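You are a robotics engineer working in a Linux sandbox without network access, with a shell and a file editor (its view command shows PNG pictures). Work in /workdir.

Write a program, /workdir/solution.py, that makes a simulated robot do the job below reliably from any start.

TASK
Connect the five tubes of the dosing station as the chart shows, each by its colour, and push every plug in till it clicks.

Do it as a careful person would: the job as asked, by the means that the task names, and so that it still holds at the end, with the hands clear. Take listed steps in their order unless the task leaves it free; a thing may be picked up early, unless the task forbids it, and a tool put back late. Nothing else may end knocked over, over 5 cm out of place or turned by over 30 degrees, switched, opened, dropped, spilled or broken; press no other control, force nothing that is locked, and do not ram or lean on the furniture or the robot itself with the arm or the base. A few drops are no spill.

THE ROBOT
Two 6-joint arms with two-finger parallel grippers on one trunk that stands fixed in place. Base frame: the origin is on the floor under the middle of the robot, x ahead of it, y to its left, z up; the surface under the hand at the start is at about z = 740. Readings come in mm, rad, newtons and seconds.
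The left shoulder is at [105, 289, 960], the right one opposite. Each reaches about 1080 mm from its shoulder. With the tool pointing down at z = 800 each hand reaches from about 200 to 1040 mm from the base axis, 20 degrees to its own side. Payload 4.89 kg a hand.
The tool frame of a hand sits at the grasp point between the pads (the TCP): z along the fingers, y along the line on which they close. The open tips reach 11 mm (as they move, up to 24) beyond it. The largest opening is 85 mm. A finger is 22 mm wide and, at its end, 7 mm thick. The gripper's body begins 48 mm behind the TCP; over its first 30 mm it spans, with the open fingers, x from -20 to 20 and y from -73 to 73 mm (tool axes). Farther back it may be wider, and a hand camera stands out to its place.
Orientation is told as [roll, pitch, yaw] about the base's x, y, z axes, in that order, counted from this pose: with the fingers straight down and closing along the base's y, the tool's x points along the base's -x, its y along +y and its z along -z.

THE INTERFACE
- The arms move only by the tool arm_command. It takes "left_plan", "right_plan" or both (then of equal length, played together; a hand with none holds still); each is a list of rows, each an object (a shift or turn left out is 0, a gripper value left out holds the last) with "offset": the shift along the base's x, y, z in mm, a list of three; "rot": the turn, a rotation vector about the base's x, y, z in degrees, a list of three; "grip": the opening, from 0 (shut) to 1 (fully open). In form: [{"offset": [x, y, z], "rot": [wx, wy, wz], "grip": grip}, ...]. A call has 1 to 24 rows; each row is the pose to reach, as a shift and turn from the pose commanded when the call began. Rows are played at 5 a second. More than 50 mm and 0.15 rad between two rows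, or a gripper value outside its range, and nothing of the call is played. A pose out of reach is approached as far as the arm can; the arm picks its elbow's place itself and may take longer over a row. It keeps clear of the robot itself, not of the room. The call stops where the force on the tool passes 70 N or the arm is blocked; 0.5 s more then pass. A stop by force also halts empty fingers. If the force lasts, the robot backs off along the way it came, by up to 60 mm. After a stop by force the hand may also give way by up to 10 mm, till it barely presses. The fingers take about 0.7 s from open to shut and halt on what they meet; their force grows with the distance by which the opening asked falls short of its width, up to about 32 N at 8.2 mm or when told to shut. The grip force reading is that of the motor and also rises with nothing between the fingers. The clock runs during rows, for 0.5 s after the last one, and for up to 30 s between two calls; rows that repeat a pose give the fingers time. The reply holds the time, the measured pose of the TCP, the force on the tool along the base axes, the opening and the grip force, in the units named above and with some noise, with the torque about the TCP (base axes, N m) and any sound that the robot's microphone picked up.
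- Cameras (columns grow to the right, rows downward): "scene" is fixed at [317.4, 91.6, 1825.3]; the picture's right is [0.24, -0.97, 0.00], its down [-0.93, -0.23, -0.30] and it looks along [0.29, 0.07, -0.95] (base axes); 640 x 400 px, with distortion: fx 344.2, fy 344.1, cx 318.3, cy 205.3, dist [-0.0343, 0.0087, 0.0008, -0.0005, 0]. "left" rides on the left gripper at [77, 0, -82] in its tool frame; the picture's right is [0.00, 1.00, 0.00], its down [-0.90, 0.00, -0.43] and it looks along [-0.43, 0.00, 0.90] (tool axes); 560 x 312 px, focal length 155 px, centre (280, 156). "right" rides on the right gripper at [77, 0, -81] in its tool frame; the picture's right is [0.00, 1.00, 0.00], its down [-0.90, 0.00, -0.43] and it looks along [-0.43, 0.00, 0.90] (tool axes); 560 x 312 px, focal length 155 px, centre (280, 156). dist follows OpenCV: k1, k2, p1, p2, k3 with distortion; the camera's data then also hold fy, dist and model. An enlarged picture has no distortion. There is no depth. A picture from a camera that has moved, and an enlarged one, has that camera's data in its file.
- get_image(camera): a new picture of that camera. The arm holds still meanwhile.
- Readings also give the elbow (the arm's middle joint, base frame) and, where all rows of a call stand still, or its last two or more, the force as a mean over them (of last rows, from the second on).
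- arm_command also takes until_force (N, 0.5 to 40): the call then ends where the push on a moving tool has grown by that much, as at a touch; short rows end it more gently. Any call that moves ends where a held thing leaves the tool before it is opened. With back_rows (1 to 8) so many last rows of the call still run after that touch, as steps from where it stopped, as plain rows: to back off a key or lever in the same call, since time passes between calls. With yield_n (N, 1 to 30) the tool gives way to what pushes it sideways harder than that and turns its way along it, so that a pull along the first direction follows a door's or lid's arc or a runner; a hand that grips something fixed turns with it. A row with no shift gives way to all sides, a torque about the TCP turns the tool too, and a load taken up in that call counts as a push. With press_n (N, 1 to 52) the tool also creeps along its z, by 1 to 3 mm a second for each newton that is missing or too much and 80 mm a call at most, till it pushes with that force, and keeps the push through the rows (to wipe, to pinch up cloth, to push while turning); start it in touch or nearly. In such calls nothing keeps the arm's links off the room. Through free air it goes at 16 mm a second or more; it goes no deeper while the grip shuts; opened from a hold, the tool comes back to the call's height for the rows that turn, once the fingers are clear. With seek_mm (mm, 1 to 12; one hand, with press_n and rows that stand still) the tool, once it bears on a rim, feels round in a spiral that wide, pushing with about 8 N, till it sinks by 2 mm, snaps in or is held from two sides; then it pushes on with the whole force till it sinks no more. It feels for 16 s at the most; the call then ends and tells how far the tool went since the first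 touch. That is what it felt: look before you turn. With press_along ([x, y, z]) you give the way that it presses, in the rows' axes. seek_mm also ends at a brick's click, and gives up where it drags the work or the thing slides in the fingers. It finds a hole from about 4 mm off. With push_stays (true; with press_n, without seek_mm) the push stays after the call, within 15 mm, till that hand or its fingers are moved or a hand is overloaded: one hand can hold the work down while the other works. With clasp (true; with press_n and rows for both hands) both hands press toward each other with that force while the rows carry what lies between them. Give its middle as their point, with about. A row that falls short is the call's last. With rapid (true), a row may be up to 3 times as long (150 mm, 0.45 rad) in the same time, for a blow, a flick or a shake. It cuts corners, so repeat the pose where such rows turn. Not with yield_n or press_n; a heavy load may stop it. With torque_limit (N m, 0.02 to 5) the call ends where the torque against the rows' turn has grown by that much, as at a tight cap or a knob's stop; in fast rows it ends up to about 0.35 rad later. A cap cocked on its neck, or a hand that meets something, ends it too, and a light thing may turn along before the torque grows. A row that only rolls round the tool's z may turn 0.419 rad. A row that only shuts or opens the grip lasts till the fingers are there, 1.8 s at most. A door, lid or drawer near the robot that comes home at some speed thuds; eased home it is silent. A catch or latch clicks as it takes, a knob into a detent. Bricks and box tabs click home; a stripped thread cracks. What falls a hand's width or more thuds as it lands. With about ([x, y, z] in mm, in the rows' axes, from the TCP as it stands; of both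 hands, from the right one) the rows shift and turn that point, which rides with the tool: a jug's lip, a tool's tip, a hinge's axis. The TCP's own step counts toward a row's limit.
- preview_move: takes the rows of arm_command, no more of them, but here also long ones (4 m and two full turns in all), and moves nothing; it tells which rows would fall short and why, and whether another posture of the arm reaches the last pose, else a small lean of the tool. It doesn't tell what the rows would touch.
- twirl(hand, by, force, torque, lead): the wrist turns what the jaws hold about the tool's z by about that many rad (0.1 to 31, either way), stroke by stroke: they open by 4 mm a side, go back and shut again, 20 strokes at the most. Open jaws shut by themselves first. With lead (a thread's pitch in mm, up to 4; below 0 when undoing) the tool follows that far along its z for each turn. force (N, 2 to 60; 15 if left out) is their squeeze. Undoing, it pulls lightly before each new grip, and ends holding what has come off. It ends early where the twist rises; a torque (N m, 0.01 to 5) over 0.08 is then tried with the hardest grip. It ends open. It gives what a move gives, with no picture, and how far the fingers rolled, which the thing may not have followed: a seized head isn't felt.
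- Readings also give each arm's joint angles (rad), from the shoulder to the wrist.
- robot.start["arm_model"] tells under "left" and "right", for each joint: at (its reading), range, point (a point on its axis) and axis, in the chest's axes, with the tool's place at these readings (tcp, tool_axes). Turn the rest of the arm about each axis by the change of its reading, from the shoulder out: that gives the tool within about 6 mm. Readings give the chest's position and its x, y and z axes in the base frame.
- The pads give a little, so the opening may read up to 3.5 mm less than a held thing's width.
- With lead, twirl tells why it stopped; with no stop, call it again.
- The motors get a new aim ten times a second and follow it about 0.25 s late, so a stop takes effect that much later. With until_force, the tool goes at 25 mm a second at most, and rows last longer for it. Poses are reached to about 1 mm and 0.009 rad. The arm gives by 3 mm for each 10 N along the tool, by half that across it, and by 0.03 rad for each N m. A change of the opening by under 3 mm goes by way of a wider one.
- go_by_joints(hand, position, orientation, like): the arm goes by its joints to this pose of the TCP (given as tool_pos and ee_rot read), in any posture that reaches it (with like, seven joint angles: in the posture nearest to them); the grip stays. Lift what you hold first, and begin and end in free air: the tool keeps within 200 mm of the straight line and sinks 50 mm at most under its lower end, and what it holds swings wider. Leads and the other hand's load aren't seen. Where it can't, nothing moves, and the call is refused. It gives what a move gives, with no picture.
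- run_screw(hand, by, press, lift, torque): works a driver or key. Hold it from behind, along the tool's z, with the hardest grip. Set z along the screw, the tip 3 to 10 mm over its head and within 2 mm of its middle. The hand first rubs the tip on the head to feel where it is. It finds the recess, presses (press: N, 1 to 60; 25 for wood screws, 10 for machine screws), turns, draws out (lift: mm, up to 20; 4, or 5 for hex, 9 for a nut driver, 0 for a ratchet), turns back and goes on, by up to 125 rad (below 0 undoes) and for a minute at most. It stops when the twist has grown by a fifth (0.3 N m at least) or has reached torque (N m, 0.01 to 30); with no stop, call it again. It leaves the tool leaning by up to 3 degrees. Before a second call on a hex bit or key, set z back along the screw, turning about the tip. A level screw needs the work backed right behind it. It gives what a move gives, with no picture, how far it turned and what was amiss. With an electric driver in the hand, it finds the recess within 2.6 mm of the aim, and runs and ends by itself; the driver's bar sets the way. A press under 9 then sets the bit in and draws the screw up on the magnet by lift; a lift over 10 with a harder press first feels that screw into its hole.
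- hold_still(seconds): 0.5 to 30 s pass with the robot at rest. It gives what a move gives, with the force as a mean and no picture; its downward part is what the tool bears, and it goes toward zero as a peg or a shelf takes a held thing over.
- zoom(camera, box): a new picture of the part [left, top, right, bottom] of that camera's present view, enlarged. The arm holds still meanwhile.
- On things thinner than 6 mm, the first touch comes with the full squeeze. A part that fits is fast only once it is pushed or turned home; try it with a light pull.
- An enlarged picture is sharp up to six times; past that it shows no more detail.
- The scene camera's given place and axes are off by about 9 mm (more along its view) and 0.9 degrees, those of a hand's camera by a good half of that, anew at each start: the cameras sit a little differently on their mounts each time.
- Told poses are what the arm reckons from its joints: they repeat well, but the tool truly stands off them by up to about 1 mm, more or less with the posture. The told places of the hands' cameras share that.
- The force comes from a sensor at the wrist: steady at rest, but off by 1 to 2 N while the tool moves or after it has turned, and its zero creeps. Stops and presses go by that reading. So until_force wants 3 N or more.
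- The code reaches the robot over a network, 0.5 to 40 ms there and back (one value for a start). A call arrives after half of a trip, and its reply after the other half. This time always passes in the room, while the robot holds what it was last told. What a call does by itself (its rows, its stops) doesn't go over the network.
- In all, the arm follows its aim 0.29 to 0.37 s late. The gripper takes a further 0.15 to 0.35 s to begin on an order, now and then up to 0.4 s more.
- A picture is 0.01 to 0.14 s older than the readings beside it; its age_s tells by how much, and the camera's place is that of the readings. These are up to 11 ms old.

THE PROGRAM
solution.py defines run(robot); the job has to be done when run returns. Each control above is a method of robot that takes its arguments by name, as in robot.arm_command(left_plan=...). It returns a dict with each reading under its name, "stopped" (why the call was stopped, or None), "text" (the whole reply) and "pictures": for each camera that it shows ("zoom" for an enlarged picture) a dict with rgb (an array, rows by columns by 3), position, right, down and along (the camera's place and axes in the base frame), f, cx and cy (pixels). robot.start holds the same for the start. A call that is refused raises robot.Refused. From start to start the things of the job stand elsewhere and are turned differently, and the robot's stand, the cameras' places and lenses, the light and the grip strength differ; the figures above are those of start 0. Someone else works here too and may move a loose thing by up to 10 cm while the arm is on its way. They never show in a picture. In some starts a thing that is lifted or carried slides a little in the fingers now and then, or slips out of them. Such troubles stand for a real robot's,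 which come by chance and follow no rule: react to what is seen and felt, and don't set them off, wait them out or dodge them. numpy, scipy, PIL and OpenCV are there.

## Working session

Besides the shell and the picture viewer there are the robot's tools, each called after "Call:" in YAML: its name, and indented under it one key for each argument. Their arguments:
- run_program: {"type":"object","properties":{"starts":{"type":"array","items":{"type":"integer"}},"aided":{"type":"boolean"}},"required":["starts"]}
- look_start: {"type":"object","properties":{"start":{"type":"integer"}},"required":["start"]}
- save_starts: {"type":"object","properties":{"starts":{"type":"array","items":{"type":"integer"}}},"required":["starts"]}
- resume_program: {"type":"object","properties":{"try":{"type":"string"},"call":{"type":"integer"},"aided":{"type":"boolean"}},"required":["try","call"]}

Start 0 reads:
t: 0.0
left_tool_pos: [615.1, 467.3, 1051.5]
left_ee_rot: [0.0, 0.0, 0.0]
left_ft_force: [0.0, 0.0, 0.0]
left_ft_torque: [0.0, 0.0, 0.0]
left_opening: 85.2
left_grasp_force: 0.1
left_joint angles: [-0.328, 0.138, 0.0, 1.658, 1.796, 1.571, -0.328]
left_elbow: [118.1, 432.0, 1381.1]
right_tool_pos: [549.1, -110.6, 1076.5]
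right_ee_rot: [0.002, 0.0, -0.002]
right_ft_force: [0.0, 0.0, 0.0]
right_ft_torque: [0.0, 0.0, 0.0]
right_opening: 85.2
right_grasp_force: 0.0
right_joint angles: [0.33, 0.178, 0.0, 1.545, 1.724, 1.569, 0.33]
right_elbow: [128.8, -389.0, 1378.2]
chest position: [0.0, -0.2, 960.0]
chest axes: [[1.0, -0.0002, 0.0], [0.0002, 1.0, 0.0], [0.0, 0.0, 1.0]]
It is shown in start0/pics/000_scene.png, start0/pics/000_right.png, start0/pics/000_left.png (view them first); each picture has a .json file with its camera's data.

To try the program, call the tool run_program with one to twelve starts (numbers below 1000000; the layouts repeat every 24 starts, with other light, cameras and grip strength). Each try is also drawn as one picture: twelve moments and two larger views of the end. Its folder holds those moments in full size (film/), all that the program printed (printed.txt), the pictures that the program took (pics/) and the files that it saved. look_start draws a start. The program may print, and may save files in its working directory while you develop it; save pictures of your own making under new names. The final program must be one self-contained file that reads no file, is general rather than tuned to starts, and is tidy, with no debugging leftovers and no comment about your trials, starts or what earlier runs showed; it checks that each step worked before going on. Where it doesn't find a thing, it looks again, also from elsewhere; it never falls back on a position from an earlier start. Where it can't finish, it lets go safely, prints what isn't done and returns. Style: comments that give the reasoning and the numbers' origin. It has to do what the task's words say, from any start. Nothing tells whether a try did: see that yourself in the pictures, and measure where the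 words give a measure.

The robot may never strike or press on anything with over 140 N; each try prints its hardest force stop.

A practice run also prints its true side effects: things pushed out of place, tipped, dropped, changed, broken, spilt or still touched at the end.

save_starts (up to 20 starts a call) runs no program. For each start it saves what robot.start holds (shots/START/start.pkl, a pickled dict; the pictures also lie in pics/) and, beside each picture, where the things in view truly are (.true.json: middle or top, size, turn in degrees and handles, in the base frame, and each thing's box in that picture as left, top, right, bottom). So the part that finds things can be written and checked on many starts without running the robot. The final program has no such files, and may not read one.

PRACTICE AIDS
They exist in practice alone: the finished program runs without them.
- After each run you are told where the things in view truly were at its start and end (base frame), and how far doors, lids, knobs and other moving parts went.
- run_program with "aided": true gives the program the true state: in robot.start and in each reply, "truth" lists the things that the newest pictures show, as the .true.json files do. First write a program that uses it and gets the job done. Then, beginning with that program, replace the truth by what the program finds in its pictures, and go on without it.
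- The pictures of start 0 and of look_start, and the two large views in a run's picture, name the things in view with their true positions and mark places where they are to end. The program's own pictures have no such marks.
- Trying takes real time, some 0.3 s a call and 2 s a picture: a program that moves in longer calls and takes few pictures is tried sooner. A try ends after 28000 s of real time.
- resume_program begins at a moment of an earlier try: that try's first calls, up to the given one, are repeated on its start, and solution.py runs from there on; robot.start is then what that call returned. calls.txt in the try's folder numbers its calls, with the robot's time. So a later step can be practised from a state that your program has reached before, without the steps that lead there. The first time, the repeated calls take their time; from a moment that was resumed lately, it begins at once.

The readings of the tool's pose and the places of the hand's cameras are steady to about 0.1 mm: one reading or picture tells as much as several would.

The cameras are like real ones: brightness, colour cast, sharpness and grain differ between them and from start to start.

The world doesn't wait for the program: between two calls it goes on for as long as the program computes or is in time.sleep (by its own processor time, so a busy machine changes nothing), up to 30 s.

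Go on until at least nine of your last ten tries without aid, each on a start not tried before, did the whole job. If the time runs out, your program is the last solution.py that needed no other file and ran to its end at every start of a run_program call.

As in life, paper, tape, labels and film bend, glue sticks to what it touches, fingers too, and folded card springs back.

```bash
cd /workdir; ls -laR . | head -50; cat start0/pics/*.json; nproc; free -g; python3 -c "import cv2,scipy,numpy;print(cv2.__version__,scipy.__version__,numpy.__version__)"
```

```text
.:
total 16
drwxr-xr-x  4 agent agent 4096 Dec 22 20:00 .
drwxr-xr-x 22 root  root  4096 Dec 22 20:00 ..
drwxr-xr-x  2 agent agent 4096 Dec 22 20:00 pics
drwxr-xr-x  3 agent agent 4096 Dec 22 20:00 start0

./pics:
total 8
drwxr-xr-x 2 agent agent 4096 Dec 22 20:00 .
drwxr-xr-x 4 agent agent 4096 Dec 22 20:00 ..

./start0:
total 12
drwxr-xr-x 3 agent agent 4096 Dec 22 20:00 .
drwxr-xr-x 4 agent agent 4096 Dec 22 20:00 ..
drwxr-xr-x 2 agent agent 4096 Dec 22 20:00 pics

./start0/pics:
total 888
drwxr-xr-x 2 agent agent   4096 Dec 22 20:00 .
drwxr-xr-x 3 agent agent   4096 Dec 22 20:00 ..
-rw-r--r-- 1 agent agent    195 Jan  1  1970 000_left.json
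-rw-r--r-- 1 agent agent 271668 Jan  1  1970 000_left.png
-rw-r--r-- 1 agent agent    194 Jan  1  1970 000_right.json
-rw-r--r-- 1 agent agent 237052 Jan  1  1970 000_right.png
-rw-r--r-- 1 agent agent    274 Jan  1  1970 000_scene.json
-rw-r--r-- 1 agent agent 373590 Jan  1  1970 000_scene.png
{"position": [537.6, 466.8, 1133.2], "right": [-0.0003, 1.0, -0.0012], "down": [0.9021, 0.0008, 0.4316], "along": [0.4316, -0.0009, -0.9021], "f": 155.1, "cx": 280.0, "cy": 156.0, "age_s": 0.097}{"position": [471.6, -109.3, 1157.9], "right": [0.0002, 1.0, 0.0007], "down": [0.9019, -0.0005, 0.4321], "along": [0.4321, 0.0005, -0.9019], "f": 155.1, "cx": 280.0, "cy": 156.0, "age_s": 0.093}{"position": [317.4, 91.6, 1825.3], "right": [0.2364, -0.9717, 0.0], "down": [-0.9261, -0.2253, -0.3025], "along": [0.2939, 0.0715, -0.9532], "f": 344.2, "cx": 318.3, "cy": 205.3, "fy": 344.1, "dist": [-0.0343, 0.0087, 0.0008, -0.0005, 0], "model": "radial", "age_s": 0.103}2
               total        used        free      shared  buff/cache   available
Mem:               3           0           3           0           0           3
Swap:              0           0           0
4.12.0 1.16.1 2.3.5
```

View /workdir/start0/pics/000_scene.png

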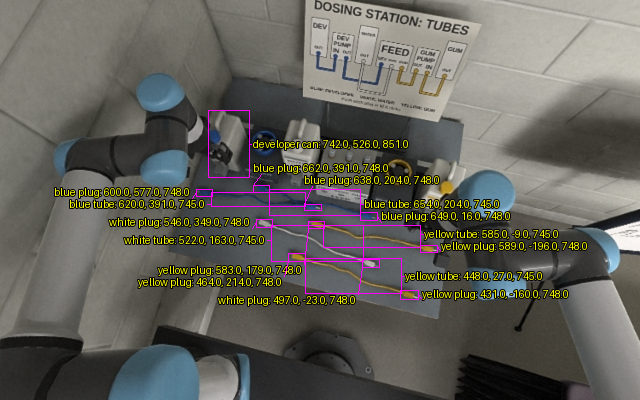

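View /workdir/start0/pics/000_right.png

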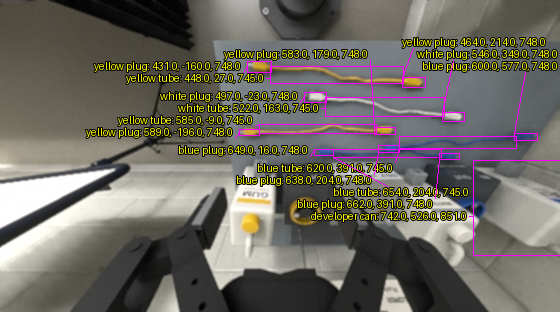

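View /workdir/start0/pics/000_left.png

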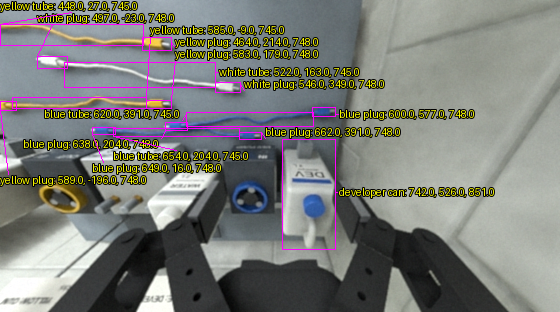

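Call:
save_starts:
  starts: [0,1,2,3,4,5,6,7,8,9,10,11,12,13,14,15,16,17,18,19]

```text
shots/0: start.pkl, pics/000_scene.true.json, pics/000_right.true.json, pics/000_left.true.json
shots/1: start.pkl, pics/000_scene.true.json, pics/000_right.true.json, pics/000_left.true.json
shots/2: start.pkl, pics/000_scene.true.json, pics/000_right.true.json, pics/000_left.true.json
shots/3: start.pkl, pics/000_scene.true.json, pics/000_right.true.json, pics/000_left.true.json
shots/4: start.pkl, pics/000_scene.true.json, pics/000_right.true.json, pics/000_left.true.json
shots/5: start.pkl, pics/000_scene.true.json, pics/000_right.true.json, pics/000_left.true.json
shots/6: start.pkl, pics/000_scene.true.json, pics/000_right.true.json, pics/000_left.true.json
shots/7: start.pkl, pics/000_scene.true.json, pics/000_right.true.json, pics/000_left.true.json
shots/8: start.pkl, pics/000_scene.true.json, pics/000_right.true.json, pics/000_left.true.json
shots/9: start.pkl, pics/000_scene.true.json, pics/000_right.true.json, pics/000_left.true.json
shots/10: start.pkl, pics/000_scene.true.json, pics/000_right.true.json, pics/000_left.true.json
shots/11: start.pkl, pics/000_scene.true.json, pics/000_right.true.json, pics/000_left.true.json
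shots/12: start.pkl, pics/000_scene.true.json, pics/000_right.true.json, pics/000_left.true.json
shots/13: start.pkl, pics/000_scene.true.json, pics/000_right.true.json, pics/000_left.true.json
shots/14: start.pkl, pics/000_scene.true.json, pics/000_right.true.json, pics/000_left.true.json
shots/15: start.pkl, pics/000_scene.true.json, pics/000_right.true.json, pics/000_left.true.json
shots/16: start.pkl, pics/000_scene.true.json, pics/000_right.true.json, pics/000_left.true.json
shots/17: start.pkl, pics/000_scene.true.json, pics/000_right.true.json, pics/000_left.true.json
shots/18: start.pkl, pics/000_scene.true.json, pics/000_right.true.json, pics/000_left.true.json
shots/19: start.pkl, pics/000_scene.true.json, pics/000_right.true.json, pics/000_left.true.json
```

Call:
save_starts:
  starts: [20,21,22,23]

```text
shots/20: start.pkl, pics/000_scene.true.json, pics/000_right.true.json, pics/000_left.true.json
shots/21: start.pkl, pics/000_scene.true.json, pics/000_right.true.json, pics/000_left.true.json
shots/22: start.pkl, pics/000_scene.true.json, pics/000_right.true.json, pics/000_left.true.json
shots/23: start.pkl, pics/000_scene.true.json, pics/000_right.true.json, pics/000_left.true.json
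```

```bash
cd /workdir; ls -R shots/0; cat shots/0/pics/000_scene.true.json; python3 -c "
import pickle
d=pickle.load(open('shots/0/start.pkl','rb'))
for k,v in d.items():
    if k=='pictures':
        for c,p in v.items(): print(c,{a:(b.shape if a=='rgb' else b) for a,b in p.items()})
    else: print(k,repr(v))
"
```

```text
shots/0:
pics
start.pkl

shots/0/pics:
000_left.json
000_left.png
000_left.true.json
000_right.json
000_right.png
000_right.true.json
000_scene.json
000_scene.png
000_scene.true.json
{"time_s": 0.0, "things": [{"name": "blue tube", "centre": [620.0, 391.0, 745.0], "corners": [[635.0, 230.0, 748.0], [603.0, 552.0, 748.0], [603.0, 552.0, 748.0], [635.0, 230.0, 748.0]], "top_z": 748.0, "box": [211, 192, 305, 206]}, {"name": "blue plug", "centre": [600.0, 577.0, 748.0], "size": [19.0, 16.0, 55.0], "yaw": 6.0, "tilt": 90, "foot_top_z": [740.0, 756.0], "box": [196, 189, 212, 196]}, {"name": "blue plug", "centre": [638.0, 204.0, 748.0], "size": [19.0, 16.0, 55.0], "yaw": 6.0, "tilt": 90, "foot_top_z": [740.0, 756.0], "box": [304, 204, 321, 210]}, {"name": "blue tube", "centre": [654.0, 204.0, 745.0], "corners": [[650.0, 42.0, 748.0], [661.0, 365.0, 748.0], [661.0, 365.0, 748.0], [650.0, 42.0, 748.0]], "top_z": 748.0, "box": [269, 189, 360, 215]}, {"name": "blue plug", "centre": [662.0, 391.0, 748.0], "size": [19.0, 16.0, 55.0], "yaw": -2.0, "tilt": 90, "foot_top_z": [740.0, 756.0], "box": [253, 185, 269, 192]}, {"name": "blue plug", "centre": [649.0, 16.0, 748.0], "size": [19.0, 16.0, 55.0], "yaw": -2.0, "tilt": 90, "foot_top_z": [740.0, 756.0], "box": [360, 212, 377, 220]}, {"name": "white tube", "centre": [522.0, 163.0, 745.0], "corners": [[543.0, 324.0, 748.0], [543.0, 324.0, 748.0], [501.0, 2.0, 748.0], [501.0, 2.0, 748.0]], "top_z": 748.0, "box": [271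, 225, 363, 261]}, {"name": "white plug", "centre": [546.0, 349.0, 748.0], "size": [19.0, 16.0, 55.0], "yaw": -8.0, "tilt": 90, "foot_top_z": [740.0, 756.0], "box": [256, 219, 272, 227]}, {"name": "white plug", "centre": [497.0, -23.0, 748.0], "size": [19.0, 16.0, 55.0], "yaw": -8.0, "tilt": 90, "foot_top_z": [740.0, 756.0], "box": [362, 259, 379, 267]}, {"name": "yellow tube", "centre": [585.0, -9.0, 745.0], "corners": [[588.0, -171.0, 748.0], [584.0, 153.0, 748.0], [584.0, 153.0, 748.0], [588.0, -171.0, 748.0]], "top_z": 748.0, "box": [323, 225, 420, 247]}, {"name": "yellow plug", "centre": [583.0, 179.0, 748.0], "size": [19.0, 16.0, 55.0], "yaw": 1.0, "tilt": 90, "foot_top_z": [740.0, 756.0], "box": [308, 221, 324, 228]}, {"name": "yellow plug", "centre": [589.0, -196.0, 748.0], "size": [19.0, 16.0, 55.0], "yaw": 1.0, "tilt": 90, "foot_top_z": [740.0, 756.0], "box": [420, 245, 437, 252]}, {"name": "yellow tube", "centre": [448.0, 27.0, 745.0], "corners": [[462.0, 188.0, 748.0], [462.0, 188.0, 748.0], [433.0, -134.0, 748.0], [433.0, -134.0, 748.0]], "top_z": 748.0, "box": [305, 258, 401, 293]}, {"name": "yellow plug", "centre": [464.0, 214.0, 748.0], "size": [19.0, 16.0, 55.0], "yaw": -5.0, "tilt": 90, "foot_top_z": [740.0, 756.0], "box": [288, 253, 305, 261]}, {"name": "yellow plug", "centre": [431.0, -160.0, 748.0], "size": [19.0, 16.0, 55.0], "yaw": -5.0, "tilt": 90, "foot_top_z": [740.0, 756.0], "box": [400, 290, 418, 299]}, {"name": "developer can", "centre": [742.0, 526.0, 851.0], "size": [95.0, 159.0, 221.0], "yaw": -93.0, "tilt": 0, "foot_top_z": [740.0, 961.0], "box": [208, 110, 249, 177]}]}stopped None
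text 't: 0.0\nleft_tool_pos: [615.1, 467.3, 1051.5]\nleft_ee_rot: [0.0, 0.0, 0.0]\nleft_ft_force: [0.0, 0.0, 0.0]\nleft_ft_torque: [0.0, 0.0, 0.0]\nleft_opening: 85.2\nleft_grasp_force: 0.1\nleft_joint angles: [-0.328, 0.138, 0.0, 1.658, 1.796, 1.571, -0.328]\nleft_elbow: [118.1, 432.0, 1381.1]\nright_tool_pos: [549.1, -110.6, 1076.5]\nright_ee_rot: [0.002, 0.0, -0.002]\nright_ft_force: [0.0, 0.0, 0.0]\nright_ft_torque: [0.0, 0.0, 0.0]\nright_opening: 85.2\nright_grasp_force: 0.0\nright_joint angles: [0.33, 0.178, 0.0, 1.545, 1.724, 1.569, 0.33]\nright_elbow: [128.8, -389.0, 1378.2]\nchest position: [0.0, -0.2, 960.0]\nchest axes: [[1.0, -0.0002, 0.0], [0.0002, 1.0, 0.0], [0.0, 0.0, 1.0]]'
t 0.0
left_tool_pos [615.1, 467.3, 1051.5]
left_ee_rot [0.0, 0.0, 0.0]
left_ft_force [0.0, 0.0, 0.0]
left_ft_torque [0.0, 0.0, 0.0]
left_opening 85.2
left_grasp_force 0.1
left_joint angles [-0.328, 0.138, 0.0, 1.658, 1.796, 1.571, -0.328]
left_elbow [118.1, 432.0, 1381.1]
right_tool_pos [549.1, -110.6, 1076.5]
right_ee_rot [0.002, 0.0, -0.002]
right_ft_force [0.0, 0.0, 0.0]
right_ft_torque [0.0, 0.0, 0.0]
right_opening 85.2
right_grasp_force 0.0
right_joint angles [0.33, 0.178, 0.0, 1.545, 1.724, 1.569, 0.33]
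right_elbow [128.8, -389.0, 1378.2]
chest position [0.0, -0.2, 960.0]
chest axes [[1.0, -0.0002, 0.0], [0.0002, 1.0, 0.0], [0.0, 0.0, 1.0]]
scene {'position': array([ 317.4,   91.6, 1825.3]), 'right': array([ 0.2364, -0.9717,  0.    ]), 'down': array([-0.9261, -0.2253, -0.3025]), 'along': array([ 0.2939,  0.0715, -0.9532]), 'f': 344.2, 'cx': 318.3, 'cy': 205.3, 'fy': 344.1, 'dist': array([-0.0343,  0.0087,  0.0008, -0.0005,  0.    ]), 'model': 'radial', 'age_s': 0.103, 'rgb': (400, 640, 3)}
right {'position': array([ 471.6, -109.3, 1157.9]), 'right': array([2.e-04, 1.e+00, 7.e-04]), 'down': array([ 9.019e-01, -5.000e-04,  4.321e-01]), 'along': array([ 4.321e-01,  5.000e-04, -9.019e-01]), 'f': 155.1, 'cx': 280.0, 'cy': 156.0, 'age_s': 0.093, 'rgb': (312, 560, 3)}
left {'position': array([ 537.6,  466.8, 1133.2]), 'right': array([-3.0e-04,  1.0e+00, -1.2e-03]), 'down': array([9.021e-01, 8.000e-04, 4.316e-01]), 'along': array([ 4.316e-01, -9.000e-04, -9.021e-01]), 'f': 155.1, 'cx': 280.0, 'cy': 156.0, 'age_s': 0.097, 'rgb': (312, 560, 3)}
arm_model {'left': {'at': [-0.3283, 0.13823, 0.0, 1.65754, 1.79612, 1.57045, -0.32882], 'range': [[-2.96706, 2.96706], [-1.65806, 1.95477], [0.0, 0.0], [0.03491, 2.86234], [-1.15192, 4.76475], [-2.96706, 2.96706], [-3.05433, 3.05433]], 'point': [[60.0, 420.0, 0.0], [104.5, 289.4, 0.0], [104.5, 289.4, 0.0], [117.7, 432.3, 420.9], [479.4, 555.5, 333.5], [520.4, 435.3, 333.5], [615.1, 467.5, 233.5]], 'axis': [[0.0, 0.0, -1.0], [-0.3225, 0.9466, 0.0], [0.0, 0.0, 0.0], [-0.3225, 0.9466, 0.0], [0.3225, -0.9466, 0.0], [0.9466, 0.3225, 0.0002], [-0.0003, 0.0003, 1.0]], 'slides': [False, False, False, False, False, False, False], 'tcp': [615.1, 467.5, 91.4], 'tool_axes': [[-1.0, 0.0005, -0.0003], [0.0005, 1.0, -0.0003], [0.0003, -0.0003, -1.0]]}, 'right':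 {'at': [0.32987, 0.17837, 0.0, 1.54531, 1.72473, 1.56957, 0.33074], 'range': [[-2.96706, 2.96706], [-1.65806, 1.95477], [0.0, 0.0], [0.03491, 2.86234], [-1.15192, 4.76475], [-2.96706, 2.96706], [-3.05433, 3.05433]], 'point': [[60.0, -420.0, 0.0], [15.3, -289.4, 0.0], [15.3, -289.4, 0.0], [129.1, -388.9, 418.3], [495.6, -263.5, 358.5], [454.5, -143.3, 358.5], [549.2, -110.8, 258.6]], 'axis': [[0.0, 0.0, 1.0], [-0.3239, 0.9461, 0.0], [0.0, 0.0, 0.0], [-0.3239, 0.9461, 0.0], [0.3239, -0.9461, 0.0], [-0.9461, -0.3239, -0.0009], [0.0005, 0.0014, -1.0]], 'slides': [False, False, False, False, False, False, False], 'tcp': [549.2, -110.6, 116.6], 'tool_axes': [[-1.0, 0.0009, -0.0005], [0.0009, 1.0, 0.0014], [0.0005, 0.0014, -1.0]]}}
```

```bash
cd /workdir; mkdir -p v; python3 -c "
import cv2,numpy as np
for g in range(4):
    ims=[cv2.imread(f'shots/{g*6+i}/pics/000_scene.png') for i in range(6)]
    for i,im in enumerate(ims): cv2.putText(im,str(g*6+i),(5,25),0,1,(0,0,255),2)
    cv2.imwrite(f'v/m{g}.png',np.vstack([np.hstack(ims[0:2]),np.hstack(ims[2:4]),np.hstack(ims[4:6])]))
im=cv2.imread('shots/0/pics/000_scene.png')
cv2.imwrite('v/s0.png',cv2.resize(im[0:330,170:500],None,fx=4,fy=4,interpolation=cv2.INTER_CUBIC))
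"
```

```text
(no output)
```

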